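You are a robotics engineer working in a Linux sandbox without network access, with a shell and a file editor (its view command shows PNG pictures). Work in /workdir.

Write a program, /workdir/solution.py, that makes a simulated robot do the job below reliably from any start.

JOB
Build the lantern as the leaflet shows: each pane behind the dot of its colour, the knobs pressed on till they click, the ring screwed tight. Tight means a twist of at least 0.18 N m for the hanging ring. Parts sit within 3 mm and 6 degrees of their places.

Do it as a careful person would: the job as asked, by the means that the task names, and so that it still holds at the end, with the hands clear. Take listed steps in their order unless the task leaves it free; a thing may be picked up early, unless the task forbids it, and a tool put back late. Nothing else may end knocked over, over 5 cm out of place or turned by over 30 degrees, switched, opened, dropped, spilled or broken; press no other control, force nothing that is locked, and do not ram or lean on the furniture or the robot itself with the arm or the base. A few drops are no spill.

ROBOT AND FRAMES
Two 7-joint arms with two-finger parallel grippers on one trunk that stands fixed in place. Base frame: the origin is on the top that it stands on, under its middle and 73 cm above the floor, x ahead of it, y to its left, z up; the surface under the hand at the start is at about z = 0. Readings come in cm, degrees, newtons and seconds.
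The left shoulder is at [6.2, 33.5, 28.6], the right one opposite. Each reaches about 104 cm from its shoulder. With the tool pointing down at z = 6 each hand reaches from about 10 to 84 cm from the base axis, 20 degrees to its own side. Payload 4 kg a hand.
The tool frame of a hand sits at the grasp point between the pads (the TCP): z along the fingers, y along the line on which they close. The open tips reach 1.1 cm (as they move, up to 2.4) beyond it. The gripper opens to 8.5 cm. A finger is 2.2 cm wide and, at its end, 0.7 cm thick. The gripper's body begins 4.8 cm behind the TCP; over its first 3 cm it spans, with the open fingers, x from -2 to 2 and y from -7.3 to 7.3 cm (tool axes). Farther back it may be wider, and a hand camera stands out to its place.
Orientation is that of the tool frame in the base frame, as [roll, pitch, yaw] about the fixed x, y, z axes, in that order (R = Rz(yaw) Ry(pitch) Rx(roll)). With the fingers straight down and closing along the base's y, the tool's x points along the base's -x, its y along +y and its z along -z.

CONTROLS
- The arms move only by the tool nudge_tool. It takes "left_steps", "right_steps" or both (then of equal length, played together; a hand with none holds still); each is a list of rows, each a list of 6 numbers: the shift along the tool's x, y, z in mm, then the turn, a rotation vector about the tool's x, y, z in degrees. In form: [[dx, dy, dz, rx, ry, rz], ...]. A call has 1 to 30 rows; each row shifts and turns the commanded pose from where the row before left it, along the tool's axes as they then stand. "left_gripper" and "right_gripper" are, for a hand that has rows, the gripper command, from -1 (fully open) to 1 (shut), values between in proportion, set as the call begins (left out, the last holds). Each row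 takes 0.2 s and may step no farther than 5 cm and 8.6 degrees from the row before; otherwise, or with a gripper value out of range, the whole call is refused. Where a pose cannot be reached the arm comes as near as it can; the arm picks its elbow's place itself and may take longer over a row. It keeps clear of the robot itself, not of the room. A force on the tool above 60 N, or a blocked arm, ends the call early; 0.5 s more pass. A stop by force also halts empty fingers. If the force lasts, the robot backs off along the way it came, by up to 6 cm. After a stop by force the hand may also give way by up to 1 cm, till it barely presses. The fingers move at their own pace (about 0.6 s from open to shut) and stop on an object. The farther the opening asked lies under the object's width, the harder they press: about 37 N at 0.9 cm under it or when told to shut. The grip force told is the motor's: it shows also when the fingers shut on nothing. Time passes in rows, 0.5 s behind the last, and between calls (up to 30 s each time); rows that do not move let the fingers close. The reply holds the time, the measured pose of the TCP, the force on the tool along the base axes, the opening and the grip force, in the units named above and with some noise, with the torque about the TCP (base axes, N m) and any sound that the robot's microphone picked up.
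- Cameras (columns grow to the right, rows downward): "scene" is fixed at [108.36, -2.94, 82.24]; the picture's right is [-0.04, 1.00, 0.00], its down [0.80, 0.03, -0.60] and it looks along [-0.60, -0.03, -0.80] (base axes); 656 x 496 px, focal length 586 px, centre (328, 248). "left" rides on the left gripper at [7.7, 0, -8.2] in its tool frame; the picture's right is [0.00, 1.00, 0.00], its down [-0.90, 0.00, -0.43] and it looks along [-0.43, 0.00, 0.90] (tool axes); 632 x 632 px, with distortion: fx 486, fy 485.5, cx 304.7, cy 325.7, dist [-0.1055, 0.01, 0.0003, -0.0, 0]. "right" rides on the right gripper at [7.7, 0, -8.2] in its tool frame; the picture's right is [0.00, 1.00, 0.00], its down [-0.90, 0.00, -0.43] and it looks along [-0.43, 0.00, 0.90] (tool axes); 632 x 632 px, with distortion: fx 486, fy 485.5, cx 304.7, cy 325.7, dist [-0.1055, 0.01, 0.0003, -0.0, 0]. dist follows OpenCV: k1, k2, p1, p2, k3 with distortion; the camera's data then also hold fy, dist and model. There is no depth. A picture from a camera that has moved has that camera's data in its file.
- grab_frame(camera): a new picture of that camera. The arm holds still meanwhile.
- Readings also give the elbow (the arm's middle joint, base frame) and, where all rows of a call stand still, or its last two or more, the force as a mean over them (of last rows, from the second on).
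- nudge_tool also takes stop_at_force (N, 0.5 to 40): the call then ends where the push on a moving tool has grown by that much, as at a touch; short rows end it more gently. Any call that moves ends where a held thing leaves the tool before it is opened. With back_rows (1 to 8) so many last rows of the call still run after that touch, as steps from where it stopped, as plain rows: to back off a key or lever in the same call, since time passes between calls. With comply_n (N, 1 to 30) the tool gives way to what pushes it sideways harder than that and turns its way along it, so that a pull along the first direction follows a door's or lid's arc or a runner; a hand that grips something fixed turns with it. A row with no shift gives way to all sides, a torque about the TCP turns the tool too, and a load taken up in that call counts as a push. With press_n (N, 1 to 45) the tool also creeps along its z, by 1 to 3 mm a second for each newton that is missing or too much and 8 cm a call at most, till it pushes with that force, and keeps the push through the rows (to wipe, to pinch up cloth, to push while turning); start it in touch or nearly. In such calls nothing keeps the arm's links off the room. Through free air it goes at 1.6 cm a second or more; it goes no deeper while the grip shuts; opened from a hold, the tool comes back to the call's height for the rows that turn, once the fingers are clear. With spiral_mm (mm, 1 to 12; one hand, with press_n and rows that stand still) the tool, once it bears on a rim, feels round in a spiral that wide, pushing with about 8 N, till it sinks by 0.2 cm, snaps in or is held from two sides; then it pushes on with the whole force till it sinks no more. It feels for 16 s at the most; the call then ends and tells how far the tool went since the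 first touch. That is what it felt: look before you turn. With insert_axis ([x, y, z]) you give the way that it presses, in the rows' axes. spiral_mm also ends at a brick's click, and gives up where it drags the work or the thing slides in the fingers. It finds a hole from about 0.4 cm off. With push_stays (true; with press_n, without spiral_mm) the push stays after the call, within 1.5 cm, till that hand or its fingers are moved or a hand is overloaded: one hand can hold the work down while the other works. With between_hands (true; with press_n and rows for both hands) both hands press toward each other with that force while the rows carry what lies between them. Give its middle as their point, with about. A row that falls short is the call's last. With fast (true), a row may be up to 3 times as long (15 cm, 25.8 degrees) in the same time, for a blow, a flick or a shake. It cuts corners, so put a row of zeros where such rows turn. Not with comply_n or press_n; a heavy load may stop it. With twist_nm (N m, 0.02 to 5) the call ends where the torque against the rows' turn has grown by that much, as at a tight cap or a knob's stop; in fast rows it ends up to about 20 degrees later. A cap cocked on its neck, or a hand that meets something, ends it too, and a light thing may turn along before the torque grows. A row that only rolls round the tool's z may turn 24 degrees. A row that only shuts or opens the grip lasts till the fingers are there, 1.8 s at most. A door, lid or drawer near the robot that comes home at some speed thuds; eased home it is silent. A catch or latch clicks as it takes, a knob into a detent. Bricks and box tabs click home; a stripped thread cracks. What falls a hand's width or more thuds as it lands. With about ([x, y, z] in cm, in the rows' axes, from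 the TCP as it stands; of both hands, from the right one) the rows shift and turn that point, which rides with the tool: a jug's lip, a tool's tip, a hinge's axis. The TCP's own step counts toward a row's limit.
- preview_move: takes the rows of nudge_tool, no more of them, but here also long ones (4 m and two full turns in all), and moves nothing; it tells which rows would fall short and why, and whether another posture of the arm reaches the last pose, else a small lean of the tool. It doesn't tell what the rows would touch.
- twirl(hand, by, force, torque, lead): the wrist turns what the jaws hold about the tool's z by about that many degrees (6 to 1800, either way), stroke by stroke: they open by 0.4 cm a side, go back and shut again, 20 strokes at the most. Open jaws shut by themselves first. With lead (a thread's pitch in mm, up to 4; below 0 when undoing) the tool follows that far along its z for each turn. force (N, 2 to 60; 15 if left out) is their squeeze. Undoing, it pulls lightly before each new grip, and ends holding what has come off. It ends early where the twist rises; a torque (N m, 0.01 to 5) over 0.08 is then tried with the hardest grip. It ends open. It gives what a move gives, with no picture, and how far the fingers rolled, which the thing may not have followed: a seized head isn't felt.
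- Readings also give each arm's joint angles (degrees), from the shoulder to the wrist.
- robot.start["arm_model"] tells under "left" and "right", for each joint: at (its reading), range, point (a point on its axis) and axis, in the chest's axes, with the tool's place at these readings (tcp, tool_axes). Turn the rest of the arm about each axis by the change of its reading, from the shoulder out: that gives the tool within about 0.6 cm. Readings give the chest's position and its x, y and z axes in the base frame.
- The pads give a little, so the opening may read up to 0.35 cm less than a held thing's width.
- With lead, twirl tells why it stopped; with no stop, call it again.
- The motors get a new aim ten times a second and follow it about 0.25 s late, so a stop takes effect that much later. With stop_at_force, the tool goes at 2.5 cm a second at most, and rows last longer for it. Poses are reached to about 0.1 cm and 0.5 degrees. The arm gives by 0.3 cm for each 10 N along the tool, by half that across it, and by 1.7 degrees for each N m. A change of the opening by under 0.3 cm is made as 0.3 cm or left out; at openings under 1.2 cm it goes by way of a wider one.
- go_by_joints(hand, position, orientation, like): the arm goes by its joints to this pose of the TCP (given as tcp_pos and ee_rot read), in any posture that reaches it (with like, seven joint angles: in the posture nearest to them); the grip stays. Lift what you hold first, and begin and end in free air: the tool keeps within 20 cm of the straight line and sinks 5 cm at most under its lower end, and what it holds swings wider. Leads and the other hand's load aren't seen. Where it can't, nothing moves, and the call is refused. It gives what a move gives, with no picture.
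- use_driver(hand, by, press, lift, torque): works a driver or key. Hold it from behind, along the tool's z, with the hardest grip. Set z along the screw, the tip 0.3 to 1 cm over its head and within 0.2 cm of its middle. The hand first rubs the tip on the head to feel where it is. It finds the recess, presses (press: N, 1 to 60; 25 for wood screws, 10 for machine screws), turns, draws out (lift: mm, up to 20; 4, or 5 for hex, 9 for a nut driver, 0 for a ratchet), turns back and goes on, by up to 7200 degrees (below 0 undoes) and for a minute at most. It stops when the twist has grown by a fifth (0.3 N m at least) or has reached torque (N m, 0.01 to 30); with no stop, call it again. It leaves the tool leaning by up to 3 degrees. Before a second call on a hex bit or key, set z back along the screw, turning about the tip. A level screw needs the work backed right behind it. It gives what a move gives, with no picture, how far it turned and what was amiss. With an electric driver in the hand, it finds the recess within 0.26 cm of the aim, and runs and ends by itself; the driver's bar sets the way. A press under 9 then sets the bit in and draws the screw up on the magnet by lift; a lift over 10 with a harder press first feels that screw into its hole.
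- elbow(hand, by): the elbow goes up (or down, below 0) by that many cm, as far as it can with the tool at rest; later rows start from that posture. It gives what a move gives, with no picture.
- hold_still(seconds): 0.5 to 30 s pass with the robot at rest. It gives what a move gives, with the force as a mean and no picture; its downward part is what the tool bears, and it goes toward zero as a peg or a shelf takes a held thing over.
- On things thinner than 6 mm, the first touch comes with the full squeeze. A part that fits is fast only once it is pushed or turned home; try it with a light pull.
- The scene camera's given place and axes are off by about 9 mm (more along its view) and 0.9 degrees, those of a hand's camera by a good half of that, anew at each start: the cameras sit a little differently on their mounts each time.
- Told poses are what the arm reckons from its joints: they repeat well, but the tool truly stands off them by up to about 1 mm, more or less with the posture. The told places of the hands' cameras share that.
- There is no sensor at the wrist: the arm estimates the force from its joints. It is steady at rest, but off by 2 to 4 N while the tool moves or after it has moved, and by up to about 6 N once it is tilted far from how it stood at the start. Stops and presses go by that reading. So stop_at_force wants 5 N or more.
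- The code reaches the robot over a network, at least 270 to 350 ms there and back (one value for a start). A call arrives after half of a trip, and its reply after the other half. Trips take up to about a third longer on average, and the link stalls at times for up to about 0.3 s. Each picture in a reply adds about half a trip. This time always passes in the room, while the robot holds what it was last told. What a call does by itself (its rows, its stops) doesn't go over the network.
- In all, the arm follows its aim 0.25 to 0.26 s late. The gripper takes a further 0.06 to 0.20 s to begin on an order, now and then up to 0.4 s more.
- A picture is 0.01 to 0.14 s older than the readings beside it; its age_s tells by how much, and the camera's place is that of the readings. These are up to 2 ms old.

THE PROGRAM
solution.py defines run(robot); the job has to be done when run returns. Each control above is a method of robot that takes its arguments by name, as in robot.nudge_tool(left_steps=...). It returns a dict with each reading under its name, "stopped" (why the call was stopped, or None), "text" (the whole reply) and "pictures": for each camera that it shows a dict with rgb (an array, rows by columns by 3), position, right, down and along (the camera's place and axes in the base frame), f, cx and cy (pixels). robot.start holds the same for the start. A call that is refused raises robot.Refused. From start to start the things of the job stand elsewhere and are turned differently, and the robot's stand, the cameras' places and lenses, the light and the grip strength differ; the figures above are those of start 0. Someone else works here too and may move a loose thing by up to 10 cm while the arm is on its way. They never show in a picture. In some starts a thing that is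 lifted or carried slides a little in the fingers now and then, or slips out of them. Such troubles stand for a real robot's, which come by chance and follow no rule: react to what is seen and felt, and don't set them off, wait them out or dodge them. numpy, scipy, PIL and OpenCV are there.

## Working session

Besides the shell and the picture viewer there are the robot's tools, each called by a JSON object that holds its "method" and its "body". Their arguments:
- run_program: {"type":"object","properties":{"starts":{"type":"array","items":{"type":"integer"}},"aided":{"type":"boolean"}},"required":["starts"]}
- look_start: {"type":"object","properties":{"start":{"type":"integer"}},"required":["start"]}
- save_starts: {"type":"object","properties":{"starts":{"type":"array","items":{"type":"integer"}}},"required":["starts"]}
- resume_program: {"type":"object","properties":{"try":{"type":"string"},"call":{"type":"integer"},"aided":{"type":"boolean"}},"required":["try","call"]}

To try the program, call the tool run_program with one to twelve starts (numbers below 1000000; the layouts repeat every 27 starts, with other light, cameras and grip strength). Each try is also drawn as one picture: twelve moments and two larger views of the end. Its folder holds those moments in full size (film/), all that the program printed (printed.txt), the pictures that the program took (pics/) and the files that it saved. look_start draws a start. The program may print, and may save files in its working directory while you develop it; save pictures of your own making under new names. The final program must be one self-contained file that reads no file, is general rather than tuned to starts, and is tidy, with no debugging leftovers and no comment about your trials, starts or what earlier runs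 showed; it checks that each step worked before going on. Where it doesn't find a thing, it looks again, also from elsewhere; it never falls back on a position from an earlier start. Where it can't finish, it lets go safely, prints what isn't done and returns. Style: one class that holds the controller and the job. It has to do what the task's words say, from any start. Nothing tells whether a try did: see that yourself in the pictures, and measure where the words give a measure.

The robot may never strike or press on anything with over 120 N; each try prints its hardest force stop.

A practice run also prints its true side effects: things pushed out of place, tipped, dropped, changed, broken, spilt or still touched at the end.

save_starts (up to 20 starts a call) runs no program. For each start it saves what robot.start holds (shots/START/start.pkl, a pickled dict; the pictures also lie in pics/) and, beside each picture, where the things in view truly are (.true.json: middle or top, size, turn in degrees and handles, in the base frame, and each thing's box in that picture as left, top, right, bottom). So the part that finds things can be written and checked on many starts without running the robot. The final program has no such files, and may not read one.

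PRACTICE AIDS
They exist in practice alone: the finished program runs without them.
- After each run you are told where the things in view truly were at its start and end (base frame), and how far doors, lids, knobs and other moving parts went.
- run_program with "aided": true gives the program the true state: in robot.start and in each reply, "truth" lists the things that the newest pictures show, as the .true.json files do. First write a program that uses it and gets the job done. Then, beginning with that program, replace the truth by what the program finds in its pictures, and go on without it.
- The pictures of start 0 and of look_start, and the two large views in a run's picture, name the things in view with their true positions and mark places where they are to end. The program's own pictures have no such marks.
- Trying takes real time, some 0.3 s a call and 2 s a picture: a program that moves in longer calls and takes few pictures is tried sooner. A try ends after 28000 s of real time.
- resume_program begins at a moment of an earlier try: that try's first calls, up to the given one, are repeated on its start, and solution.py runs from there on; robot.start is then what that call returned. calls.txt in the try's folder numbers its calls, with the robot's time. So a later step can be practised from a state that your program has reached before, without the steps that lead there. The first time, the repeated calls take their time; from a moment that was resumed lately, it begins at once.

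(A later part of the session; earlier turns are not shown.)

{"method": "run_program", "body": {"starts": [0,1,5,7]}}

```text
start 0: the program ran to its end; ended at 469 s after 158 calls; force stops 0; side effects: farol candle is still touched; picture: runs/012_start0/film.png
truly, at the start (base frame, cm): lantern frame middle [43.0, -3.7, 7.6], turned -46.0 degrees; lantern candlestick middle [37.4, 12.7, 4.6], turned -47.0 degrees; drip pan middle [40.7, 22.2, 1.4], turned 143.0 degrees; lantern candle middle [25.4, 18.0, 3.3], turned 104.0 degrees; red lantern pane middle [65.2, -19.0, 6.8], turned 135.0 degrees; yellow lantern pane middle [66.0, -28.0, 6.8], turned 135.0 degrees; green lantern pane middle [67.2, -12.7, 6.8], turned 135.0 degrees; blue lantern pane middle [72.3, -26.0, 6.8], turned 135.0 degrees; red lantern pane middle [57.0, -27.2, 6.8], turned 135.0 degrees; yellow lantern pane middle [74.2, -19.8, 6.8], turned 135.0 degrees; green lantern pane middle [59.0, -20.9, 6.8], turned 135.0 degrees; blue lantern pane middle [64.1, -34.2, 6.8], turned 135.0 degrees; lantern roof middle [14.6, 12.1, 5.0], turned 45.0 degrees; lantern crown middle [31.5, 25.5, 1.7], turned -137.0 degrees; smoke hood middle [24.5, 31.1, 1.4], turned -92.0 degrees; acorn knob middle [69.7, -6.7, 1.9], turned 135.0 degrees
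truly, at the end (base frame, cm): lantern frame middle [43.0, -3.7, 7.6], turned -46.0 degrees; lantern candlestick middle [38.3, 55.5, 32.4], turned 82.0 degrees; drip pan middle [37.9, 55.3, 34.4], turned -80.0 degrees; lantern candle middle [37.4, 54.9, 37.1], turned -176.0 degrees; red lantern pane middle [65.2, -19.0, 6.8], turned 135.0 degrees; yellow lantern pane middle [66.0, -28.0, 6.8], turned 135.0 degrees; green lantern pane middle [67.2, -12.7, 6.8], turned 135.0 degrees; blue lantern pane middle [72.3, -26.0, 6.8], turned 135.0 degrees; red lantern pane middle [57.0, -27.2, 6.8], turned 135.0 degrees; yellow lantern pane middle [74.2, -19.8, 6.8], turned 135.0 degrees; green lantern pane middle [59.0, -20.9, 6.8], turned 135.0 degrees; blue lantern pane middle [64.1, -34.2, 6.8], turned 135.0 degrees; lantern roof middle [14.6, 12.1, 5.0], turned 45.0 degrees; lantern crown middle [31.5, 25.5, 1.7], turned -137.0 degrees; smoke hood middle [24.5, 31.1, 1.4], turned -92.0 degrees; acorn knob middle [69.7, -6.7, 1.9], turned 135.0 degrees
-5.6, 119.9] F [0.1, -1.6, 0.2] T [0.35, 0.07, 0.02] w 8.53 
[149]  nudge_tool {} t 450.7 [47.1, -1.18, 33.12] [-179.9, -5.6, 119.9] F [-1.4, -0.6, 1.1] T [0.09, -0.25, 0.0] w 8.53 
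[149] = let_go   [0.0s cpu, sim 450.7, real 785]
[149] CHECKPOINT candle
[149]  = plan candle None [0.1s cpu, sim 450.7, real 785]
[149]  = plan candle None [0.1s cpu, sim 450.7, real 785]
candle: it cannot be grasped
[150]  nudge_tool {'right_gripper': -1.0} t 452.4 [47.1, -1.17, 33.12] [180.0, -5.6, 119.9] F [-1.4, -0.7, 1.1] T [0.09, -0.27, 0.0] w 8.53 
[151]  nudge_tool {} t 453.9 [47.25, -1.43, 36.08] [180.0, -5.6, 119.9] F [0.7, -0.8, 0.9] T [0.14, 0.01, 0.03] w 8.53 
[151] = let_go   [0.0s cpu, sim 453.9, real 792]
[151] CHECKPOINT candle
[151]  = plan candle None [0.1s cpu, sim 453.9, real 792]
[151]  = plan candle None [0.1s cpu, sim 453.9, real 792]
candle: it cannot be grasped
[152]  nudge_tool {'right_gripper': -1.0} t 455.6 [47.25, -1.42, 36.07] [180.0, -5.6, 119.9] F [0.7, -0.8, 0.9] T [0.15, 0.02, 0.03] w 8.53 
[153]  nudge_tool {} t 457.1 [47.4, -1.63, 39.12] [180.0, -5.6, 119.9] F [0.4, -1.5, 0.2] T [0.15, 0.03, -0.02] w 8.53 
[153] = let_go   [0.0s cpu, sim 457.1, real 797]
[153] CHECKPOINT candle
[153]  = plan candle None [0.1s cpu, sim 457.1, real 798]
[153]  = plan candle None [0.1s cpu, sim 457.1, real 798]
candle: it cannot be grasped
[154]  nudge_tool {'right_gripper': -1.0} t 458.8 [47.4, -1.63, 39.09] [180.0, -5.6, 119.9] F [0.5, -1.4, 0.2] T [0.14, 0.03, -0.01] w 8.53 
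[155]  nudge_tool {} t 460.3 [47.54, -1.91, 42.06] [180.0, -5.6, 119.9] F [-0.8, -0.9, 1.9] T [0.13, -0.19, -0.02] w 8.53 
[155] = let_go   [0.0s cpu, sim 460.3, real 804]
[155] CHECKPOINT candle
[155]  = plan candle None [0.1s cpu, sim 460.3, real 804]
[155]  = plan candle None [0.1s cpu, sim 460.3, real 804]
candle: it cannot be grasped
[156]  nudge_tool {'right_gripper': -1.0} t 462.0 [47.53, -1.91, 42.07] [180.0, -5.6, 119.9] F [-0.8, -0.9, 1.9] T [0.13, -0.18, -0.02] w 8.53 
[157]  nudge_tool {} t 463.5 [47.69, -2.19, 45.06] [180.0, -5.6, 119.9] F [1.1, -0.9, 0.7] T [0.02, 0.14, 0.05] w 8.53 
[157] = let_go   [0.0s cpu, sim 463.5, real 811]
Stopped: the candle could not be fitted.
Not fitted: candle, red pane, yellow pane, green pane, blue pane, red pane, yellow pane, green pane, blue pane, roof, knob, knob, knob, knob, crown, smoke hood, ring.
[158] go_by_joints {'hand': 'right'} t 468.8 [37.09, -54.78, 40.02] [179.9, -0.3, -34.8] F [-0.8, -0.6, 0.0] T [0.21, -0.11, 0.07] w 8.53

start 1: the program ran to its end; ended at 462 s after 152 calls; force stops 0; side effects: farol candle is still touched; picture: runs/012_start1/film.png
truly, at the start (base frame, cm): lantern frame middle [48.4, 0.8, 7.6], turned -178.0 degrees; lantern candlestick middle [32.5, 12.0, 4.6], turned -89.0 degrees; drip pan middle [39.6, 20.9, 1.4], turned 135.0 degrees; lantern candle middle [28.8, 15.5, 3.3], turned -133.0 degrees; red lantern pane middle [64.3, -18.2, 6.8], turned 139.0 degrees; yellow lantern pane middle [65.8, -27.1, 6.8], turned 139.0 degrees; green lantern pane middle [65.8, -11.8, 6.8], turned 139.0 degrees; blue lantern pane middle [71.9, -24.7, 6.8], turned 139.0 degrees; red lantern pane middle [56.7, -27.0, 6.8], turned 139.0 degrees; yellow lantern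 pane middle [73.4, -18.4, 6.8], turned 139.0 degrees; green lantern pane middle [58.2, -20.6, 6.8], turned 139.0 degrees; blue lantern pane middle [64.3, -33.5, 6.8], turned 139.0 degrees; lantern roof middle [15.3, 19.8, 5.0], turned 69.0 degrees; lantern crown middle [18.3, 38.5, 0.9], turned 92.0 degrees; smoke hood middle [32.6, 32.3, 1.4], turned 30.0 degrees; acorn knob middle [67.8, -5.6, 1.9], turned 139.0 degrees
truly, at the end (base frame, cm): lantern frame middle [48.4, 0.8, 7.6], turned -178.0 degrees; lantern candlestick middle [38.6, 55.6, 32.5], turned 96.0 degrees; drip pan middle [38.2, 55.4, 34.6], turned -107.0 degrees; lantern candle middle [37.5, 55.1, 37.2], turned -50.0 degrees; red lantern pane middle [64.3, -18.2, 6.8], turned 139.0 degrees; yellow lantern pane middle [65.8, -27.1, 6.8], turned 139.0 degrees; green lantern pane middle [65.8, -11.8, 6.8], turned 139.0 degrees; blue lantern pane middle [71.9, -24.7, 6.8], turned 139.0 degrees; red lantern pane middle [56.7, -27.0, 6.8], turned 139.0 degrees; yellow lantern pane middle [73.4, -18.4, 6.8], turned 139.0 degrees; green lantern pane middle [58.2, -20.6, 6.8], turned 139.0 degrees; blue lantern pane middle [64.3, -33.5, 6.8], turned 139.0 degrees; lantern roof middle [15.3, 19.8, 5.0], turned 69.0 degrees; lantern crown middle [18.3, 38.5, 0.9], turned 92.0 degrees; smoke hood middle [32.6, 32.3, 1.4], turned 30.0 degrees; acorn knob middle [67.8, -5.6, 1.9], turned 139.0 degrees
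   fit#302 frame v[138, 141] q 0.74 d [-0.02 -0.06  0.08] [ 0.1 -0.1 -0.3] -> (48.39 0.87 0.08 tilt 0.1 yaw 2.1 ax -159)
[142]   nudge_tool {'stop_at_force': 10} t 419.0 [48.79, 0.91, 15.11] [-180.0, 14.7, 24.5] F [0.3, 1.6, -2.4] T [-0.11, -0.2, 0.24] w 2.0 
[142]  = aim   [0.3s cpu, sim 419.0, real 727]
[143]   nudge_tool {'stop_at_force': 7.0} t 420.8 [48.86, 0.91, 14.81] [-180.0, 14.7, 24.5] F [-0.4, 1.6, -1.4] T [-0.09, -0.26, 0.24] w 2.0 stopped in row 4 (left hand): FORCE
[144]   nudge_tool {'press_n': 8, 'spiral_mm': 3, 'insert_axis': [0.25375794458480555, 1.1796119636642288e-16, 0.9672677527758765]} t 439.4 [48.81, 0.79, 13.2] [-179.9, 14.5, 24.1] F [-0.7, 5.2, 6.0] T [0.2, -0.15, 0.09] w 2.0 
[144]   TEXT the left tool went since the first touch: [0.04, -0.11, 0.02]
[145]   nudge_tool {'stop_at_force': 7.0} t 441.1 [48.73, 0.81, 13.21] [-179.9, 14.2, 24.7] F [-0.8, 3.1, 0.0] T [0.22, -0.27, 0.11] w 2.0 stopped in row 4 (left hand): FORCE
[145]  = slide_on candle False short [-0.05 -0.16  0.39] [0.0s cpu, sim 441.1, real 785]
[146]  nudge_tool {} t 442.3 [48.62, 0.6, 15.19] [179.9, 14.8, 24.6] F [-0.9, -0.3, -2.2] T [0.08, -0.26, -0.01] w 2.0 
candle: it does not go onto its seat
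[147]  fit#303 candle v[147] q 0.31 d [-0.02 -0.01 -0.  ] [ 0.  0. -0.] -> (48.24 0.43 9.76 tilt 0.1 yaw 67.4 ax -136)
[147]  fit#304 candle v[147] q 0.33 d [ 1.16  0.22 -0.9 ] [-2.3 11.   0.8] -> (49.58 0.80 10.33 tilt 11.4 yaw 67.7 ax -168)
[148]   nudge_tool {} t 445.1 [48.65, 0.6, 23.71] [179.9, 14.8, 24.6] F [-0.3, -0.1, -3.2] T [0.17, -0.19, -0.13] w 2.0 
[149]   go_by_joints {'hand': 'left'} t 449.2 [28.98, 15.35, 23.73] [179.9, 14.9, -46.9] F [-0.2, -0.9, -2.2] T [0.41, -0.13, 0.15] w 2.0 
[150]   nudge_tool {'stop_at_force': 10} t 455.1 [28.94, 15.28, 12.31] [179.9, 14.9, -46.9] F [-0.4, 0.3, -1.6] T [0.02, -0.13, 0.31] w 2.0 stopped in row 9 (left hand): FORCE
Stopped: a move was cut short: stopped in row 9 (left hand): the force on the tool changed by as much as was asked; the commanded pose now lies on the row's line, as far along as the tool got.
Not fitted: candle, red pane, yellow pane, green pane, blue pane, red pane, yellow pane, green pane, blue pane, roof, knob, knob, knob, knob, crown, smoke hood, ring.
[151] nudge_tool {} t 457.4 [28.96, 15.34, 23.8] [179.9, 14.9, -46.9] F [0.4, 1.1, -2.3] T [0.09, -0.11, 0.17] w 2.0 
[152] go_by_joints {'hand': 'left'} t 461.7 [37.15, 54.81, 40.04] [-180.0, 0.0, 34.9] F [-0.4, 0.0, -3.2] T [0.09, -0.26, 0.17] w 2.0

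start 5: the program ran to its end; ended at 454 s after 151 calls; force stops 0; side effects: farol candle is still touched; picture: runs/012_start5/film.png
truly, at the start (base frame, cm): lantern frame middle [44.9, -10.7, 7.6], turned 63.0 degrees; lantern candlestick middle [45.4, 10.9, 4.6], turned -2.0 degrees; drip pan middle [56.8, 10.5, 1.4], turned 88.0 degrees; lantern candle middle [40.1, 12.5, 3.3], turned -42.0 degrees; red lantern pane middle [47.7, -34.5, 6.8], turned 90.0 degrees; yellow lantern pane middle [41.9, -41.5, 6.8], turned 90.0 degrees; green lantern pane middle [53.5, -31.5, 6.8], turned 90.0 degrees; blue lantern pane middle [47.7, -44.5, 6.8], turned 90.0 degrees; red lantern pane middle [36.1, -34.5, 6.8], turned 90.0 degrees; yellow lantern pane middle [53.5, -41.5, 6.8], turned 90.0 degrees; green lantern pane middle [41.9, -31.5, 6.8], turned 90.0 degrees; blue lantern pane middle [36.1, -44.5, 6.8], turned 90.0 degrees; lantern roof middle [38.4, 29.3, 5.0], turned -85.0 degrees; lantern crown middle [57.9, 39.3, 0.9], turned -41.0 degrees; smoke hood middle [54.7, 24.7, 1.4], turned 44.0 degrees; acorn knob middle [61.4, -27.3, 1.6], turned 108.0 degrees
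truly, at the end (base frame, cm): lantern frame middle [44.7, -9.9, 7.6], turned 59.0 degrees; lantern candlestick middle [37.8, 55.1, 32.3], turned -50.0 degrees; drip pan middle [37.5, 55.0, 34.3], turned -43.0 degrees; lantern candle middle [37.3, 54.9, 37.1], turned -12.0 degrees; red lantern pane middle [47.7, -34.5, 6.8], turned 90.0 degrees; yellow lantern pane middle [41.9, -41.5, 6.8], turned 90.0 degrees; green lantern pane middle [53.5, -31.5, 6.8], turned 90.0 degrees; blue lantern pane middle [47.7, -44.5, 6.8], turned 90.0 degrees; red lantern pane middle [36.1, -34.5, 6.8], turned 90.0 degrees; yellow lantern pane middle [53.5, -41.5, 6.8], turned 90.0 degrees; green lantern pane middle [41.9, -31.5, 6.8], turned 90.0 degrees; blue lantern pane middle [36.1, -44.5, 6.8], turned 90.0 degrees; lantern roof middle [38.4, 29.3, 5.0], turned -85.0 degrees; lantern crown middle [57.9, 39.3, 0.9], turned -41.0 degrees; smoke hood middle [54.7, 24.7, 1.4], turned 44.0 degrees; acorn knob middle [61.4, -27.3, 1.6], turned 108.0 degrees
[-0.03  0.    0.04] [-0.  0.  0.] -> (44.92 -10.74 0.04 tilt 0.0 yaw 63.1 ax 83)
[141]   nudge_tool {'stop_at_force': 10} t 406.0 [44.45, -10.58, 15.16] [-179.9, -13.2, -26.7] F [-0.2, -1.8, -2.1] T [0.35, -0.08, -0.01] w 1.96 
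[141]  = aim   [0.3s cpu, sim 406.0, real 694]
[142]   nudge_tool {'stop_at_force': 7.0} t 407.7 [44.51, -10.62, 14.97] [-179.9, -13.1, -26.7] F [-1.7, -1.8, -2.4] T [0.3, -0.18, 0.11] w 1.96 stopped in row 5 (left hand): FORCE
[143]   nudge_tool {'press_n': 8, 'spiral_mm': 3, 'insert_axis': [-0.226651307436855, 0.0016999078833953851, 0.9739744838291976]} t 425.1 [44.74, -10.6, 14.91] [179.9, -13.6, -27.7] F [-1.5, -0.8, 8.0] T [0.11, 0.1, -0.11] w 1.96 
[143]   TEXT the left tool went since the first touch: [0.21, 0.06, -0.04]
[144]   nudge_tool {'stop_at_force': 7.0} t 426.7 [44.79, -10.6, 14.9] [-179.9, -13.4, -27.0] F [-0.8, -1.0, -3.3] T [0.25, -0.06, -0.04] w 1.96 stopped in row 4 (left hand): FORCE
[144]  = slide_on candle False short [ 0.31 -0.    2.05] [0.0s cpu, sim 426.7, real 750]
[145]  nudge_tool {} t 428.0 [44.72, -10.48, 16.88] [-179.9, -13.4, -27.0] F [0.3, -2.3, -3.0] T [0.14, 0.15, 0.04] w 1.96 
candle: it does not go onto its seat
[146]  fit#302 candle v[146] q 0.49 d [-0.01  0.03 -0.  ] [0.1 0.  0. ] -> (45.09 -10.65 11.37 tilt 0.4 yaw -25.7 ax -174)
[146]  fit#303 candle v[146] q 0.58 d [-0.59  0.06  0.52] [ 0.2 -0.3  0.1] -> (44.68 -10.47 10.73 tilt 0.4 yaw -25.7 ax -109)
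[147]   nudge_tool {} t 430.3 [44.78, -10.51, 23.82] [-179.9, -13.4, -27.0] F [0.7, -0.5, -3.2] T [0.11, 0.06, -0.07] w 1.96 
[148]   go_by_joints {'hand': 'left'} t 438.7 [40.33, 12.77, 23.76] [179.9, -13.1, -133.2] F [0.7, 0.0, -2.4] T [0.1, 0.25, -0.07] w 2.0 
[149]   nudge_tool {'stop_at_force': 10} t 444.3 [40.67, 12.82, 13.06] [-179.5, -12.6, -133.2] F [1.4, 0.9, 0.9] T [0.02, 0.02, 0.07] w 1.96 stopped in row 9 (left hand): FORCE
Stopped: a move was cut short: stopped in row 9 (left hand): the force on the tool changed by as much as was asked; the commanded pose now lies on the row's line, as far along as the tool got.
Not fitted: candle, red pane, yellow pane, green pane, blue pane, red pane, yellow pane, green pane, blue pane, roof, knob, knob, knob, knob, crown, smoke hood, ring.
[150] nudge_tool {} t 446.5 [40.65, 12.9, 23.69] [-179.5, -12.6, -133.2] F [-1.7, 0.3, -2.3] T [0.0, -0.06, 0.21] w 1.96 
[151] go_by_joints {'hand': 'left'} t 453.4 [37.1, 54.85, 40.04] [-179.9, -0.2, 34.8] F [0.9, -1.7, -2.7] T [0.36, 0.25, 0.02] w 1.96

start 7: the program ran to its end; ended at 1156 s after 435 calls; force stops 0; side effects: none; picture: runs/012_start7/film.png
truly, at the start (base frame, cm): lantern frame middle [51.1, -0.9, 7.6], turned -35.0 degrees; lantern candlestick middle [33.0, 11.9, 4.6], turned -22.0 degrees; drip pan middle [41.5, 16.5, 1.4], turned 124.0 degrees; lantern candle middle [29.6, 7.7, 3.3], turned 124.0 degrees; red lantern pane middle [65.5, -18.4, 6.8], turned 136.0 degrees; yellow lantern pane middle [66.4, -27.4, 6.8], turned 136.0 degrees; green lantern pane middle [67.4, -12.2, 6.8], turned 136.0 degrees; blue lantern pane middle [72.6, -25.4, 6.8], turned 136.0 degrees; red lantern pane middle [57.3, -26.7, 6.8], turned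 136.0 degrees; yellow lantern pane middle [74.5, -19.2, 6.8], turned 136.0 degrees; green lantern pane middle [59.3, -20.4, 6.8], turned 136.0 degrees; blue lantern pane middle [64.5, -33.7, 6.8], turned 136.0 degrees; lantern roof middle [15.1, 15.2, 5.0], turned 129.0 degrees; lantern crown middle [36.1, 21.5, 1.7], turned 41.0 degrees; smoke hood middle [23.8, 29.3, 1.4], turned 18.0 degrees; acorn knob middle [69.8, -6.1, 1.9], turned 136.0 degrees
truly, at the end (base frame, cm): lantern frame middle [51.1, -0.9, 7.6], turned -35.0 degrees; lantern candlestick middle [50.5, -1.7, 4.1], turned 83.0 degrees; drip pan middle [53.1, -2.3, 4.5], turned 94.0 degrees; lantern candle middle [55.3, -2.6, 4.6], turned 79.0 degrees; red lantern pane middle [65.5, -18.4, 6.8], turned 136.0 degrees; yellow lantern pane middle [66.4, -27.4, 6.8], turned 136.0 degrees; green lantern pane middle [67.4, -12.2, 6.8], turned 136.0 degrees; blue lantern pane middle [72.6, -25.4, 6.8], turned 136.0 degrees; red lantern pane middle [57.3, -26.7, 6.8], turned 136.0 degrees; yellow lantern pane middle [74.5, -19.2, 6.8], turned 136.0 degrees; green lantern pane middle [59.3, -20.4, 6.8], turned 136.0 degrees; blue lantern pane middle [64.5, -33.7, 6.8], turned 136.0 degrees; lantern roof middle [15.1, 15.2, 5.0], turned 129.0 degrees; lantern crown middle [36.1, 21.5, 1.7], turned 41.0 degrees; smoke hood middle [23.8, 29.3, 1.4], turned 18.0 degrees; acorn knob middle [69.8, -6.1, 1.9], turned 136.0 degrees
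o_by_joints {'hand': 'right'} t 1109.3 [20.07, -10.27, 35.46] [179.9, -20.8, 100.1] F [-1.1, 1.8, 1.6] T [-0.18, -0.21, -0.19] w 8.5 
[411]   go_by_joints {'hand': 'right'} t 1112.0 [40.0, -10.33, 35.4] [179.9, -20.7, 80.1] F [-1.7, 1.5, -0.5] T [-0.02, -0.3, -0.2] w 8.5 
[413]   go_by_joints {'hand': 'right'} t 1115.2 [59.86, -10.31, 35.44] [-179.8, -20.2, 59.8] F [0.1, 1.5, 1.3] T [-0.13, 0.11, -0.22] w 8.5 
[415]   go_by_joints {'hand': 'right'} t 1118.5 [75.23, -18.13, 34.25] [180.0, -35.7, 60.1] F [0.6, 2.1, 1.3] T [-0.1, 0.04, -0.09] w 8.5 
[417]   go_by_joints {'hand': 'right'} t 1124.0 [20.12, -30.32, 35.47] [179.8, -20.4, 100.2] F [-1.0, 1.9, 1.3] T [-0.27, -0.2, -0.15] w 8.5 
[419]   go_by_joints {'hand': 'right'} t 1127.2 [40.11, -30.35, 35.48] [180.0, -20.3, 100.1] F [-0.7, 1.0, 1.7] T [-0.12, -0.01, -0.12] w 8.5 
[421]   go_by_joints {'hand': 'right'} t 1130.3 [59.94, -30.33, 35.38] [-179.8, -20.6, 80.0] F [-0.1, 1.3, 2.1] T [-0.34, -0.07, -0.07] w 8.5 
[423]   go_by_joints {'hand': 'right'} t 1133.2 [72.74, -36.14, 34.14] [-179.9, -35.4, 39.9] F [0.8, 2.6, 1.8] T [-0.03, 0.25, -0.22] w 8.5 
[425]   go_by_joints {'hand': 'right'} t 1137.6 [19.72, -49.9, 35.38] [-179.9, -20.5, -20.1] F [-0.5, -0.2, 2.5] T [0.25, -0.01, 0.13] w 8.5 
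[427]   go_by_joints {'hand': 'right'} t 1140.9 [39.8, -50.03, 35.42] [179.9, -20.6, 20.0] F [-1.1, 0.5, 1.6] T [0.11, -0.1, -0.26] w 8.5 
[429]   go_by_joints {'hand': 'right'} t 1144.0 [59.74, -50.13, 35.43] [-179.9, -20.6, 19.9] F [-1.3, 0.4, -0.5] T [0.34, -0.23, -0.03] w 8.5 
[431]   go_by_joints {'hand': 'right'} t 1146.3 [71.13, -53.25, 34.14] [179.8, -35.5, 20.4] F [-0.5, 0.8, 0.3] T [-0.15, -0.11, -0.19] w 8.5 
[432]   = spot candle False (50.26 4.95 20.90 tilt 0.2 yaw 4.3 ax 112) q 0.45 [2.4s cpu, sim 1146.3, real 1600]
candle: it is nowhere to be seen
[433]  nudge_tool {'right_gripper': -1.0} t 1150.7 [71.14, -53.28, 34.16] [179.7, -35.5, 20.4] F [-0.1, 0.8, 0.5] T [-0.12, -0.03, -0.08] w 8.5 
[434]  nudge_tool {} t 1152.2 [69.45, -53.88, 36.62] [179.7, -35.5, 20.4] F [2.0, 1.5, -0.3] T [0.13, 0.19, -0.12] w 8.5 
[434] = let_go   [0.0s cpu, sim 1152.2, real 1604]
Stopped: the candle could not be fitted.
Not fitted: candle, red pane, yellow pane, green pane, blue pane, red pane, yellow pane, green pane, blue pane, roof, knob, knob, knob, knob, crown, smoke hood, ring.
[435] go_by_joints {'hand': 'right'} t 1156.1 [37.13, -54.83, 40.01] [180.0, -0.2, -35.0] F [-0.1, 1.6, -0.1] T [-0.06, -0.09, -0.02] w 8.5
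```

```bash
cd /workdir && sed -n 1,24p tmp/top.txt; for s in 0 7; do echo ==== $s; sed -n '/CHECKPOINT drip pan/,$p' runs/012_start$s/printed.txt | grep -v "^.*fit#.* frame" | sed -n '/= take drip/,$p' | cut -c1-220 | head -75; done
```

```text
07:27:35
%Cpu(s):  0.0 us,  2.4 sy,  0.0 ni, 97.6 id,  0.0 wa,  0.0 hi,  0.0 si,  0.0 st 
MiB Mem :   3984.7 total,   3349.1 free,    558.1 used,    297.9 buff/cache     
MiB Swap:      0.0 total,      0.0 free,      0.0 used.   3426.7 avail Mem 

  PID USER      PR  NI    VIRT    RES    SHR S  %CPU  %MEM     TIME+ COMMAND
    1 root      10 -10   69904  16596   9992 S   0.0   0.4   0:14.94 process_a+
    2 root      20   0       0      0      0 S   0.0   0.0   0:00.00 kthreadd
    3 root      20   0       0      0      0 S   0.0   0.0   0:00.00 pool_work+
    4 root       0 -20       0      0      0 I   0.0   0.0   0:00.00 kworker/R+
    5 root       0 -20       0      0      0 I   0.0   0.0   0:00.00 kworker/R+
07:28:35
%Cpu(s):  0.0 us,  0.0 sy,  0.0 ni,100.0 id,  0.0 wa,  0.0 hi,  0.0 si,  0.0 st 
MiB Mem :   3984.7 total,   3229.2 free,    641.7 used,    334.2 buff/cache     
MiB Swap:      0.0 total,      0.0 free,      0.0 used.   3343.0 avail Mem 

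  PID USER      PR  NI    VIRT    RES    SHR S  %CPU  %MEM     TIME+ COMMAND
    1 root      10 -10   69776  16592   9992 S   0.0   0.4   0:15.21 process_a+
    2 root      20   0       0      0      0 S   0.0   0.0   0:00.00 kthreadd
    3 root      20   0       0      0      0 S   0.0   0.0   0:00.00 pool_work+
    4 root       0 -20       0      0      0 I   0.0   0.0   0:00.00 kworker/R+
    5 root       0 -20       0      0      0 I   0.0   0.0   0:00.00 kworker/R+
07:29:35
%Cpu(s):  0.0 us,  0.0 sy,  0.0 ni,100.0 id,  0.0 wa,  0.0 hi,  0.0 si,  0.0 st 
==== 0
[94]  = take drip pan width 5.51 hold [-0.06  0.    2.17] [0.2s cpu, sim 271.5, real 437]
[95]   nudge_tool {} t 274.3 [40.74, 22.19, 20.43] [-179.8, -0.1, -75.2] F [0.3, 1.1, -1.9] T [-0.14, -0.07, -0.05] w 5.51 
[96]   go_by_joints {'hand': 'left'} t 284.1 [40.59, -9.26, 22.65] [-179.7, 0.0, 66.4] F [0.2, 0.6, -0.9] T [-0.08, 0.22, 0.06] w 5.51 
[97]   fit#278 drip pan v[97] q 0.54 d [-0.03 -0.02 -0.01] [ 0.  -0.3  0. ] -> (40.53 -9.33 20.48 tilt 0.3 yaw 140.8 ax 46)
[97]   fit#279 drip pan v[97] q 0.55 d [-0.09 -0.01  0.06] [ 0.  -1.1 -0.2] -> (40.51 -9.39 20.41 tilt 1.1 yaw 141.1 ax 60)
[98]   nudge_tool {'stop_at_force': 10} t 288.7 [42.95, -3.76, 18.69] [-179.8, 0.0, 66.4] F [-0.3, 0.3, -1.2] T [-0.07, 0.03, -0.08] w 5.51 
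[99]   nudge_tool {'stop_at_force': 10} t 292.3 [42.98, -3.73, 12.49] [-179.7, 0.0, 66.4] F [0.6, 0.7, -0.6] T [-0.29, 0.04, -0.14] w 5.51 
[100]   fit#281 drip pan v[100] q 0.92 d [-0.03 -0.01  0.01] [-0.  -0.1 -0. ] -> (42.93 -3.80 10.31 tilt 0.1 yaw 140.9 ax 18)
[100]   fit#282 drip pan v[100] q 0.94 d [-0.09 -0.01  0.08] [ 0.  -0.8 -0.3] -> (42.90 -3.86 10.23 tilt 0.8 yaw 141.1 ax 58)
[101]   nudge_tool {'stop_at_force': 10} t 294.4 [42.96, -3.71, 11.84] [-179.7, -0.1, 66.4] F [-0.3, -0.5, 0.6] T [-0.02, -0.03, -0.25] w 5.51 
[101]  = aim   [0.4s cpu, sim 294.4, real 481]
[102]   nudge_tool {'stop_at_force': 7.0} t 297.9 [42.95, -3.71, 9.26] [-179.8, -0.1, 66.4] F [0.7, 1.5, 2.1] T [-0.25, 0.02, -0.15] w 5.51 stopped in row 13 (left hand): FORCE
[102]  = slide_on drip pan True short [-0.02  0.02  0.04] [0.0s cpu, sim 297.9, real 489]
[103]  nudge_tool {'left_gripper': -0.48235294117647065} t 299.6 [42.95, -3.71, 9.25] [-179.7, -0.1, 66.4] F [0.5, 1.2, 1.7] T [-0.24, 0.01, -0.15] w 6.32 
[104]  nudge_tool {} t 301.1 [42.99, -3.76, 12.22] [-179.8, -0.1, 66.4] F [1.0, 0.0, -0.2] T [0.09, 0.22, -0.1] w 6.32 
[105]   fit#285 drip pan v[105] q 0.79 d [-0.04 -0.01  0.01] [-0.4 -0.1 -0.8] -> (42.89 -3.83 7.07 tilt 0.3 yaw 140.0 ax 93)
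[105]  = sits drip pan drip pan True (42.89 -3.83 7.07 tilt 0.1 yaw 133.9 ax -40) q 0.79 [0.1s cpu, sim 301.1, real 494]
[105] = install drip pan  [3.2s cpu, sim 301.1, real 494]
[105] CHECKPOINT candle
[105]  = plan candle cost 1.16 left h 3.9 hold [1.01 0.   5.38] axis [-0.26  0.   -0.97] [2.8s cpu, sim 301.1, real 497]
[106]   nudge_tool {} t 306.4 [43.0, -3.75, 20.14] [-179.8, 0.0, 66.4] F [0.1, 0.1, -1.2] T [0.13, 0.08, -0.02] w 6.32 
[107]   go_by_joints {'hand': 'left'} t 313.2 [26.6, 16.83, 20.32] [179.9, 15.1, -44.9] F [0.2, 0.2, -0.5] T [0.0, 0.04, -0.01] w 6.32 
[108]   nudge_tool {'left_gripper': 0.15294117647058825} t 315.2 [26.6, 16.82, 20.31] [179.9, 15.1, -44.9] F [0.2, 0.2, -0.5] T [-0.01, 0.04, -0.02] w 3.65 
[109]   fit#286 candle v[109] q 0.73 d [0.07 0.02 0.34] [2.  1.4 4.8] -> (25.46 18.06 1.17 tilt 2.4 yaw -8.6 ax -53)
[109]   fit#287 candle v[109] q 0.72 d [-0.06  0.03  0.  ] [0.  0.  4.9] -> (25.40 18.08 0.80 tilt 0.0 yaw -3.7 ax -75)
[110]   nudge_tool {'stop_at_force': 10} t 320.5 [26.64, 16.91, 11.1] [179.9, 15.1, -44.9] F [-0.2, 0.6, 2.0] T [0.0, 0.15, 0.19] w 3.65 
[111]   fit#288 candle v[109, 111] q 0.77 d [-0.04  0.04  0.04] [ 1.3  1.1 -6.1] -> (25.36 18.13 0.84 tilt 1.7 yaw -19.4 ax -54)
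[111]   fit#289 candle v[109, 111] q 0.75 d [ 0.04 -0.06  0.  ] [ 0.  -0.  -2.5] -> (25.40 18.06 0.80 tilt 0.0 yaw -22.0 ax -96)
[112]   nudge_tool {'stop_at_force': 10} t 323.4 [26.07, 17.37, 8.22] [179.9, 15.1, -44.9] F [0.7, 0.8, -0.4] T [-0.21, 0.26, 0.14] w 3.65 
[113]   nudge_tool {'stop_at_force': 7.0} t 325.3 [25.75, 17.75, 6.26] [179.9, 15.1, -44.9] F [0.9, -0.4, 0.1] T [0.01, 0.33, 0.04] w 3.65 
[114]   nudge_tool {'left_gripper': 0.7647058823529411} t 327.0 [25.76, 17.75, 6.27] [179.9, 15.1, -44.9] F [0.9, -0.3, 0.3] T [0.02, 0.32, 0.03] w 2.0 
[115]   nudge_tool {'stop_at_force': 10} t 329.2 [25.73, 17.74, 9.29] [179.9, 15.1, -44.9] F [0.1, 1.7, -1.1] T [-0.2, 0.2, -0.07] w 2.0 
[115]  = take candle width 2.0 hold [ 0.97 -0.01  5.4 ] [0.2s cpu, sim 329.2, real 525]
[116]   nudge_tool {} t 332.0 [25.75, 17.77, 23.81] [179.9, 15.1, -44.9] F [-0.3, 0.8, -1.7] T [0.12, 0.14, -0.06] w 2.0 
[117]   go_by_joints {'hand': 'left'} t 337.4 [39.08, -7.48, 27.55] [-179.8, 15.0, 44.0] F [1.3, 0.9, 1.2] T [-0.18, 0.29, 0.23] w 2.0 
[118]   fit#290 candle v[118] q 0.64 d [0.02 0.01 0.01] [-0.1 -0.1  0. ] -> (38.75 -7.79 22.07 tilt 0.2 yaw 75.5 ax -35)
[118]   fit#291 candle v[118] q 0.59 d [-0.16 -0.    0.41] [-1.2  5.3  0.5] -> (38.54 -7.96 21.73 tilt 5.5 yaw 75.5 ax -147)
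[119]   nudge_tool {'stop_at_force': 10} t 342.4 [43.28, -3.47, 21.92] [-179.8, 15.0, 44.0] F [-0.8, -1.1, 2.1] T [0.14, -0.12, -0.07] w 2.0 
[120]   nudge_tool {'stop_at_force': 10} t 346.0 [43.28, -3.46, 15.78] [-179.8, 15.0, 44.0] F [-0.5, 0.7, 0.4] T [-0.21, -0.01, -0.06] w 2.0 
[121]   fit#293 candle v[121] q 0.73 d [-0.03  0.06  0.01] [ 0.2 -0.1 -0. ] -> (42.95 -3.83 10.31 tilt 0.5 yaw 75.4 ax -44)
[121]   fit#294 candle v[121] q 0.77 d [-0.13  0.07  0.03] [-0.5 -2.4  0.1] -> (42.88 -3.91 10.31 tilt 2.3 yaw 75.5 ax 49)
[122]   nudge_tool {'stop_at_force': 10} t 348.1 [43.24, -3.5, 15.07] [-179.8, 15.0, 44.0] F [1.8, 1.2, 1.5] T [-0.25, 0.28, -0.01] w 2.0 
[122]  = aim   [0.3s cpu, sim 348.1, real 553]
[123]   nudge_tool {'stop_at_force': 7.0} t 351.1 [43.26, -3.46, 13.26] [-179.7, 15.1, 44.0] F [1.3, 0.2, 1.3] T [-0.11, 0.22, 0.02] w 2.0 stopped in row 11 (left hand): FORCE
[124]   nudge_tool {'press_n': 8, 'spiral_mm': 3, 'insert_axis': [0.2605045086426484, 0.005055179775509372, 0.9654593964192849]} t 368.6 [43.15, -3.54, 13.27] [179.2, 14.9, 43.1] F [4.3, 0.2, 6.4] T [-0.15, 0.06, 0.06] w
[124]   TEXT the left tool went since the first touch: [-0.13, -0.07, 0.0]
[125]   nudge_tool {'stop_at_force': 7.0} t 370.1 [43.18, -3.52, 13.27] [179.4, 15.1, 43.9] F [0.6, 1.1, 1.1] T [-0.15, 0.25, 0.09] w 2.0 stopped in row 3 (left hand): FORCE
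[125]  = slide_on candle False short [-0.1  -0.05  0.45] [0.0s cpu, sim 370.1, real 613]
[126]  nudge_tool {} t 371.4 [43.22, -3.5, 15.2] [179.4, 15.1, 43.9] F [0.9, 1.3, -2.8] T [-0.36, 0.27, 0.0] w 2.0 
[127]   nudge_tool {} t 373.6 [43.26, -3.56, 23.76] [179.3, 15.1, 43.9] F [1.0, 0.7, -3.3] T [-0.05, 0.3, -0.13] w 2.0 
[128]   go_by_joints {'hand': 'left'} t 384.9 [48.26, -3.9, 27.57] [180.0, 14.9, 179.3] F [0.8, 1.0, -2.3] T [-0.26, -0.24, -0.08] w 2.0 
[129]   fit#296 candle v[129] q 0.23 d [-0.01 -0.02 -0.  ] [0. 0. 0.] -> (48.72 -3.93 22.10 tilt 0.2 yaw -149.2 ax 25)
[129]   fit#297 candle v[129] q 0.27 d [-0.61 -0.09  0.69] [-1.6  6.2  0.6] -> (49.48 -4.01 21.59 tilt 6.6 yaw -149.2 ax -15)
candle: it has left the fingers
[130]  fit#298 candle v[130] q 0.23 d [-0.01 -0.02 -0.  ] [ 0.  0. -0.] -> (48.72 -3.93 22.10 tilt 0.2 yaw -149.2 ax 25)
[130]  fit#299 candle v[130] q 0.26 d [-0.62 -0.09  0.56] [-1.5  6.9  0.6] -> (49.46 -4.01 21.72 tilt 7.2 yaw -149.1 ax -12)
[130] = let_go   [0.1s cpu, sim 384.9, real 647]
[130] CHECKPOINT candle
[131]   nudge_tool {} t 387.8 [48.26, -3.9, 32.88] [180.0, 14.9, 179.3] F [0.3, 0.8, -4.1] T [-0.2, -0.18, -0.03] w 2.0 
[132]   go_by_joints {'hand': 'left'} t 395.5 [37.1, 54.73, 40.04] [179.8, 0.1, 35.1] F [1.4, 1.1, -0.2] T [-0.05, 0.14, -0.06] w 2.0 
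[133]   go_by_joints {'hand': 'right'} t 404.0 [44.65, -3.93, 31.38] [-179.8, -5.3, 179.8] F [0.0, 0.2, 0.2] T [0.01, -0.05, 0.1] w 8.53 
[134]   nudge_tool {'stop_at_force': 10} t 408.0 [44.64, -3.9, 24.11] [-179.8, -5.4, 179.7] F [-1.3, -0.2, 1.1] T [0.14, -0.3, 0.23] w 8.53 
[136]   nudge_tool {} t 410.6 [44.6, -3.92, 31.45] [-179.9, -5.3, 179.7] F [-1.2, 0.1, 0.3] T [-0.06, -0.24, -0.08] w 8.53 
[137]   go_by_joints {'hand': 'right'} t 422.6 [51.78, -6.5, 31.45] [179.8, -5.5, -39.9] F [-0.1, -0.9, 0.5] T [0.14, -0.06, 0.06] w 8.53 
[138]   nudge_tool {'stop_at_force': 10} t 426.6 [51.88, -6.55, 24.1] [179.8, -5.5, -39.9] F [-0.2, -0.3, 0.4] T [0.09, -0.06, 0.2] w 8.53 
[140]   nudge_tool {} t 428.8 [51.85, -6.57, 27.49] [179.8, -5.5, -39.9] F [-0.4, -0.7, -1.3] T [0.04, -0.12, -0.07] w 8.53 
[141]   go_by_joints {'hand': 'right'} t 437.8 [46.7, -0.38, 27.44] [180.0, -5.6, 119.9] F [0.7, -1.2, 0.6] T [0.16, 0.02, 0.11] w 8.53 
[142]   nudge_tool {'stop_at_force': 10} t 440.2 [46.71, -0.38, 24.19] [-179.9, -5.6, 119.9] F [-0.4, -1.2, 2.2] T [0.1, -0.03, 0.18] w 8.53 
[143]   = spot candle True (66.08 9.73 0.69 tilt 98.8 yaw 50.4 ax -40) q 0.51 [0.4s cpu, sim 440.2, real 765]
[143]  = search candle  [0.9s cpu, sim 440.2, real 765]
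[143]  = plan candle None [0.1s cpu, sim 440.2, real 765]
[143]  = plan candle None [0.1s cpu, sim 440.2, real 765]
candle: it cannot be grasped
[144]  nudge_tool {'right_gripper': -1.0} t 442.9 [46.71, -0.38, 24.21] [180.0, -5.6, 119.9] F [-0.4, -1.2, 2.1] T [0.08, -0.03, 0.18] w 8.53 
[145]  nudge_tool {} t 444.3 [46.8, -0.68, 27.12] [180.0, -5.6, 119.9] F [0.5, 0.1, 0.9] T [-0.07, 0.05, -0.08] w 8.53 
==== 7
[94]  = take drip pan width 5.5 hold [-0.02 -0.    2.15] [0.2s cpu, sim 261.6, real 425]
[95]   nudge_tool {} t 264.4 [41.58, 16.48, 20.43] [179.8, 0.0, -15.1] F [0.7, 1.0, -1.0] T [0.11, 0.11, 0.0] w 5.5 
[96]   go_by_joints {'hand': 'left'} t 271.9 [56.3, 2.34, 22.68] [179.8, 0.1, -147.7] F [-0.7, 2.3, 0.4] T [-0.16, 0.01, 0.13] w 5.5 
[97]   fit#276 drip pan v[97] q 0.95 d [0.01 0.04 0.03] [ 0.  -0.1 -0. ] -> (56.28 2.39 20.51 tilt 0.2 yaw -130.2 ax -153)
[97]   fit#277 drip pan v[97] q 0.96 d [-0.04  0.05  0.08] [-0.  -0.6 -0.2] -> (56.32 2.42 20.45 tilt 0.7 yaw -130.0 ax -147)
[98]   nudge_tool {'stop_at_force': 10} t 276.6 [51.19, -0.76, 18.49] [179.8, 0.1, -147.7] F [0.7, 1.0, -0.8] T [0.14, 0.18, 0.1] w 5.5 
[99]   nudge_tool {'stop_at_force': 10} t 280.1 [51.23, -0.79, 12.39] [179.8, 0.1, -147.7] F [1.1, 1.3, -0.4] T [-0.04, 0.21, 0.14] w 5.5 
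[100]   fit#279 drip pan v[100] q 0.95 d [0.01 0.06 0.  ] [ 0.  -0.3 -0.1] -> (51.21 -0.73 10.24 tilt 0.4 yaw -130.1 ax -150)
[100]   fit#280 drip pan v[100] q 0.96 d [-0.02  0.06  0.03] [ 0.  -0.7  0.3] -> (51.23 -0.71 10.21 tilt 0.8 yaw -130.5 ax -151)
[101]   nudge_tool {'stop_at_force': 10} t 282.1 [51.26, -0.82, 11.73] [179.8, 0.1, -147.7] F [-0.2, 1.6, -0.6] T [-0.1, 0.04, 0.17] w 5.5 
[101]  = aim   [0.4s cpu, sim 282.1, real 473]
[102]   nudge_tool {'stop_at_force': 7.0} t 285.7 [51.25, -0.82, 9.18] [179.8, 0.1, -147.6] F [0.3, 1.0, 0.0] T [-0.1, 0.05, 0.15] w 5.5 stopped in row 13 (left hand): FORCE
[102]  = slide_on drip pan True short [0.06 0.01 0.03] [0.0s cpu, sim 285.7, real 482]
[103]  nudge_tool {'left_gripper': -0.48235294117647065} t 287.4 [51.26, -0.82, 9.18] [179.8, 0.1, -147.6] F [0.5, 0.9, -0.3] T [-0.04, 0.05, 0.15] w 6.32 
[104]  nudge_tool {} t 288.8 [51.27, -0.86, 12.19] [179.9, 0.1, -147.6] F [0.3, 1.0, -0.3] T [0.02, 0.12, 0.06] w 6.32 
[105]   fit#283 drip pan v[105] q 0.64 d [0.03 0.1  0.02] [ 0.4 -0.6 -0.2] -> (51.23 -0.77 7.06 tilt 0.6 yaw -130.3 ax -137)
[105]  = sits drip pan drip pan True (51.23 -0.77 7.04 tilt 0.1 yaw 144.7 ax -12) q 0.64 [0.1s cpu, sim 288.8, real 487]
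[105] = install drip pan  [2.4s cpu, sim 288.8, real 487]
[105] CHECKPOINT candle
[105]  = plan candle cost 0.52 left h 3.9 hold [0.   0.   5.51] axis [-0. -0. -1.] [1.2s cpu, sim 288.8, real 488]
[106]   nudge_tool {} t 292.5 [51.24, -0.88, 20.08] [179.9, 0.1, -147.6] F [-0.4, 1.2, -0.3] T [-0.02, -0.09, 0.07] w 6.32 
[107]   go_by_joints {'hand': 'left'} t 296.9 [29.73, 7.76, 20.08] [-179.8, -0.2, -89.8] F [0.5, 0.9, 0.3] T [0.09, 0.0, 0.08] w 6.32 
[108]   nudge_tool {'left_gripper': 0.15294117647058825} t 298.7 [29.7, 7.76, 20.05] [-179.8, -0.2, -89.9] F [0.5, 1.1, 0.4] T [0.09, 0.03, 0.08] w 3.63 
[109]   fit#284 candle v[109] q 0.74 d [-0.    0.39  0.37] [ 7.8 -0.  -5.1] -> (29.65 8.13 1.17 tilt 7.8 yaw -10.6 ax -93)
[109]   fit#285 candle v[109] q 0.31 d [0.03 0.05 0.  ] [ 0.  -0.  -5.5] -> (29.68 8.18 0.80 tilt 0.0 yaw -16.1 ax -169)
[110]   nudge_tool {'stop_at_force': 10} t 303.8 [29.57, 6.74, 11.52] [-179.5, 7.6, -89.8] F [1.3, 1.4, -0.1] T [0.1, 0.17, 0.13] w 3.59 
[111]   fit#286 candle v[109, 111] q 0.74 d [-0.03  0.12 -0.44] [-0.2  0.1 -0.3] -> (29.62 8.25 0.72 tilt 7.5 yaw -5.8 ax -92)
[111]   fit#287 candle v[109, 111] q 0.26 d [0.04 0.19 0.  ] [-0.  -0.  13.7] -> (29.66 8.44 0.80 tilt 0.0 yaw 7.9 ax -180)
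[112]   nudge_tool {'stop_at_force': 10} t 306.8 [29.58, 7.32, 8.16] [-179.5, 7.6, -89.8] F [0.4, 0.1, -1.5] T [0.3, 0.04, 0.11] w 3.59 
[113]   nudge_tool {'stop_at_force': 7.0} t 308.6 [29.6, 7.6, 6.14] [-179.5, 7.6, -89.8] F [1.6, 0.5, -0.4] T [0.21, 0.26, 0.17] w 3.59 
[114]   nudge_tool {'left_gripper': 0.7647058823529411} t 310.3 [29.61, 7.56, 6.19] [-179.8, 7.5, -89.9] F [0.9, 1.3, -0.7] T [0.16, 0.17, 0.16] w 1.99 
[115]   nudge_tool {'stop_at_force': 10} t 312.6 [29.57, 7.11, 9.17] [-179.8, 7.5, -89.9] F [1.4, 1.4, -1.2] T [-0.12, 0.27, 0.17] w 1.99 
[115]  = take candle width 1.99 hold [ 0.03 -0.    5.51] [0.1s cpu, sim 312.6, real 513]
[116]   nudge_tool {} t 315.4 [29.57, 7.15, 23.88] [-179.8, 7.5, -89.9] F [-0.1, 1.6, -1.4] T [0.06, 0.0, 0.03] w 1.99 
[117]   go_by_joints {'hand': 'left'} t 325.3 [52.23, -6.79, 25.97] [-179.8, -0.2, 99.7] F [0.2, 0.9, 0.0] T [-0.02, 0.14, 0.13] w 1.99 
[118]   fit#288 candle v[118] q 0.28 d [0.1  0.02 0.01] [-0.  -0.2 -0. ] -> (52.20 -6.64 20.45 tilt 0.2 yaw -176.0 ax 17)
[118]   fit#289 candle v[118] q 0.54 d [ 0.48  0.06 -0.  ] [-0.8  5.3  0.1] -> (52.17 -6.26 20.46 tilt 5.5 yaw -176.1 ax -86)
[119]   nudge_tool {'stop_at_force': 10} t 329.9 [51.34, -0.82, 21.88] [-179.2, 5.3, 100.3] F [-0.3, -0.3, 0.2] T [0.17, 0.03, 0.18] w 1.99 
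[120]   nudge_tool {'stop_at_force': 10} t 333.4 [51.28, -0.83, 15.82] [-179.2, 5.3, 100.3] F [-0.9, 0.9, 0.1] T [0.11, -0.21, 0.22] w 1.99 
[121]   fit#291 candle v[121] q 0.58 d [ 0.02 -0.03 -0.  ] [ 0.1 -0.  -0. ] -> (51.23 -0.82 10.29 tilt 0.2 yaw -175.5 ax 16)
[121]   fit#292 candle v[121] q 0.60 d [-0.13 -0.04  0.45] [-2.1  5.9  0.3] -> (51.24 -1.01 9.85 tilt 6.3 yaw -175.7 ax -99)
[122]   nudge_tool {'stop_at_force': 10} t 335.4 [51.25, -0.82, 15.07] [-179.2, 5.4, 99.8] F [0.1, 1.5, -0.7] T [0.0, -0.05, 0.23] w 1.99 
[122]  = aim   [0.3s cpu, sim 335.4, real 546]
[123]   nudge_tool {'stop_at_force': 7.0} t 338.4 [51.33, -0.95, 13.24] [-179.2, 5.5, 99.8] F [1.6, 1.3, 0.5] T [-0.15, 0.33, 0.19] w 1.99 stopped in row 11 (left hand): FORCE
[124]   nudge_tool {'press_n': 8, 'spiral_mm': 3, 'insert_axis': [0.09584575252022395, 0.013897901230502302, 0.9952991711366079]} t 355.9 [51.47, -0.86, 13.21] [-179.1, 5.7, 98.8] F [-3.7, -0.3, 9.7] T [-0.02, 0.35, 0.13
[124]   TEXT the left tool went since the first touch: [0.15, 0.07, -0.02]
[125]   nudge_tool {'stop_at_force': 7.0} t 357.6 [51.53, -0.82, 13.23] [-178.8, 5.8, 99.6] F [-0.7, 0.7, 1.0] T [-0.02, 0.27, 0.22] w 1.99 stopped in row 4 (left hand): FORCE
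[125]  = slide_on candle False short [0.28 0.08 0.41] [0.0s cpu, sim 357.6, real 605]
[126]  nudge_tool {} t 359.0 [51.66, -0.63, 15.2] [-179.4, 5.4, 100.1] F [1.1, 0.6, -2.9] T [0.12, 0.16, 0.04] w 1.99 
[127]   nudge_tool {} t 361.2 [51.58, -0.74, 23.71] [-179.4, 5.4, 100.1] F [1.3, 1.2, -3.1] T [0.11, 0.18, 0.09] w 1.99 
[128]   go_by_joints {'hand': 'left'} t 371.1 [50.23, 4.97, 26.43] [-179.2, 5.1, -79.9] F [-0.1, 0.4, -1.7] T [0.16, 0.11, 0.1] w 1.99 
[129]   fit#294 candle v[129] q 0.23 d [-0.07 -0.02 -0.01] [-0.   0.1 -0. ] -> (50.26 5.02 20.91 tilt 0.3 yaw 4.3 ax 107)
[129]   fit#295 candle v[129] q 0.16 d [ 1.01  0.05 -0.56] [-0.2 11.1  0. ] -> (50.38 3.90 21.36 tilt 11.3 yaw 4.2 ax 99)
candle: it has left the fingers
[130]  fit#296 candle v[130] q 0.24 d [-0.06 -0.02 -0.01] [ 0.   0.1 -0. ] -> (50.27 5.02 20.91 tilt 0.3 yaw 4.3 ax 112)
[130]  fit#297 candle v[130] q 0.15 d [ 1.21 -0.08 -0.69] [-0.6 12.2  0.1] -> (50.54 3.72 21.48 tilt 12.5 yaw 4.2 ax 97)
[130] = let_go   [0.1s cpu, sim 371.1, real 641]
[130] CHECKPOINT candle
[131]   nudge_tool {} t 374.2 [50.18, 5.04, 32.7] [-179.2, 5.1, -79.9] F [0.5, 0.2, -2.5] T [0.06, 0.1, 0.07] w 1.99 
[132]   go_by_joints {'hand': 'left'} t 384.6 [45.57, 13.12, 32.76] [-180.0, 9.3, 120.0] F [0.7, 1.3, -1.8] T [0.05, 0.22, -0.15] w 1.99 
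[133]   nudge_tool {'stop_at_force': 10} t 389.8 [45.63, 13.11, 22.38] [-180.0, 9.3, 120.0] F [0.8, 1.8, -1.7] T [-0.17, 0.23, 0.05] w 1.99 
[135]   nudge_tool {} t 392.7 [45.57, 13.14, 32.7] [-180.0, 9.3, 120.0] F [-0.1, 0.9, -2.2] T [0.12, 0.09, -0.05] w 1.99 
[136]   go_by_joints {'hand': 'left'} t 404.4 [45.58, -3.21, 32.71] [179.8, 9.4, -120.0] F [0.7, 1.2, -2.3] T [0.06, 0.07, 0.19] w 1.99 
[137]   nudge_tool {'stop_at_force': 10} t 409.3 [45.69, -3.16, 24.03] [180.0, 9.4, -119.9] F [0.4, 1.4, 0.0] T [0.08, 0.22, 0.11] w 1.99 stopped in row 7 (left hand): FORCE
candle: a move was cut short: stopped in row 7 (left hand): the force on the tool changed by as much as was asked; the commanded pose now lies on the row's line, as far along as the tool got
[138]  nudge_tool {'left_gripper': 0.29647058823529404} t 411.0 [45.58, -3.14, 24.02] [180.0, 9.5, -119.9] F [1.0, 1.8, -0.2] T [0.05, 0.22, 0.1] w 2.96 
[139]  nudge_tool {} t 412.5 [45.31, -3.62, 27.02] [180.0, 9.5, -119.9] F [1.1, 2.2, -0.3] T [-0.05, 0.21, 0.12] w 2.96 
[139]  TEXT heard: thud, thud
[139] = let_go   [0.0s cpu, sim 412.5, real 735]
[139] CHECKPOINT candle
[140]   nudge_tool {} t 414.2 [45.3, -3.58, 32.76] [180.0, 9.5, -119.9] F [0.0, 2.4, 0.0] T [-0.09, 0.09, 0.1] w 2.96 
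[141]   go_by_joints {'hand': 'left'} t 426.0 [45.62, 13.07, 32.63] [180.0, 9.3, 119.8] F [0.2, 0.6, 0.6] T [0.06, 0.13, 0.18] w 2.96 
[142]   nudge_tool {'stop_at_force': 10} t 431.2 [45.56, 13.13, 22.34] [180.0, 9.2, 119.8] F [-0.4, 0.0, -0.9] T [0.17, 0.14, 0.04] w 2.96 
[144]   nudge_tool {} t 434.2 [45.56, 13.16, 32.66] [180.0, 9.3, 119.8] F [1.2, 0.4, -1.0] T [0.12, 0.16, 0.01] w 2.96 
[145]   go_by_joints {'hand': 'left'} t 445.9 [45.57, -3.12, 32.65] [-179.9, 9.5, -119.7] F [1.2, 0.2, -0.1] T [0.11, 0.25, 0.05] w 2.96 
```

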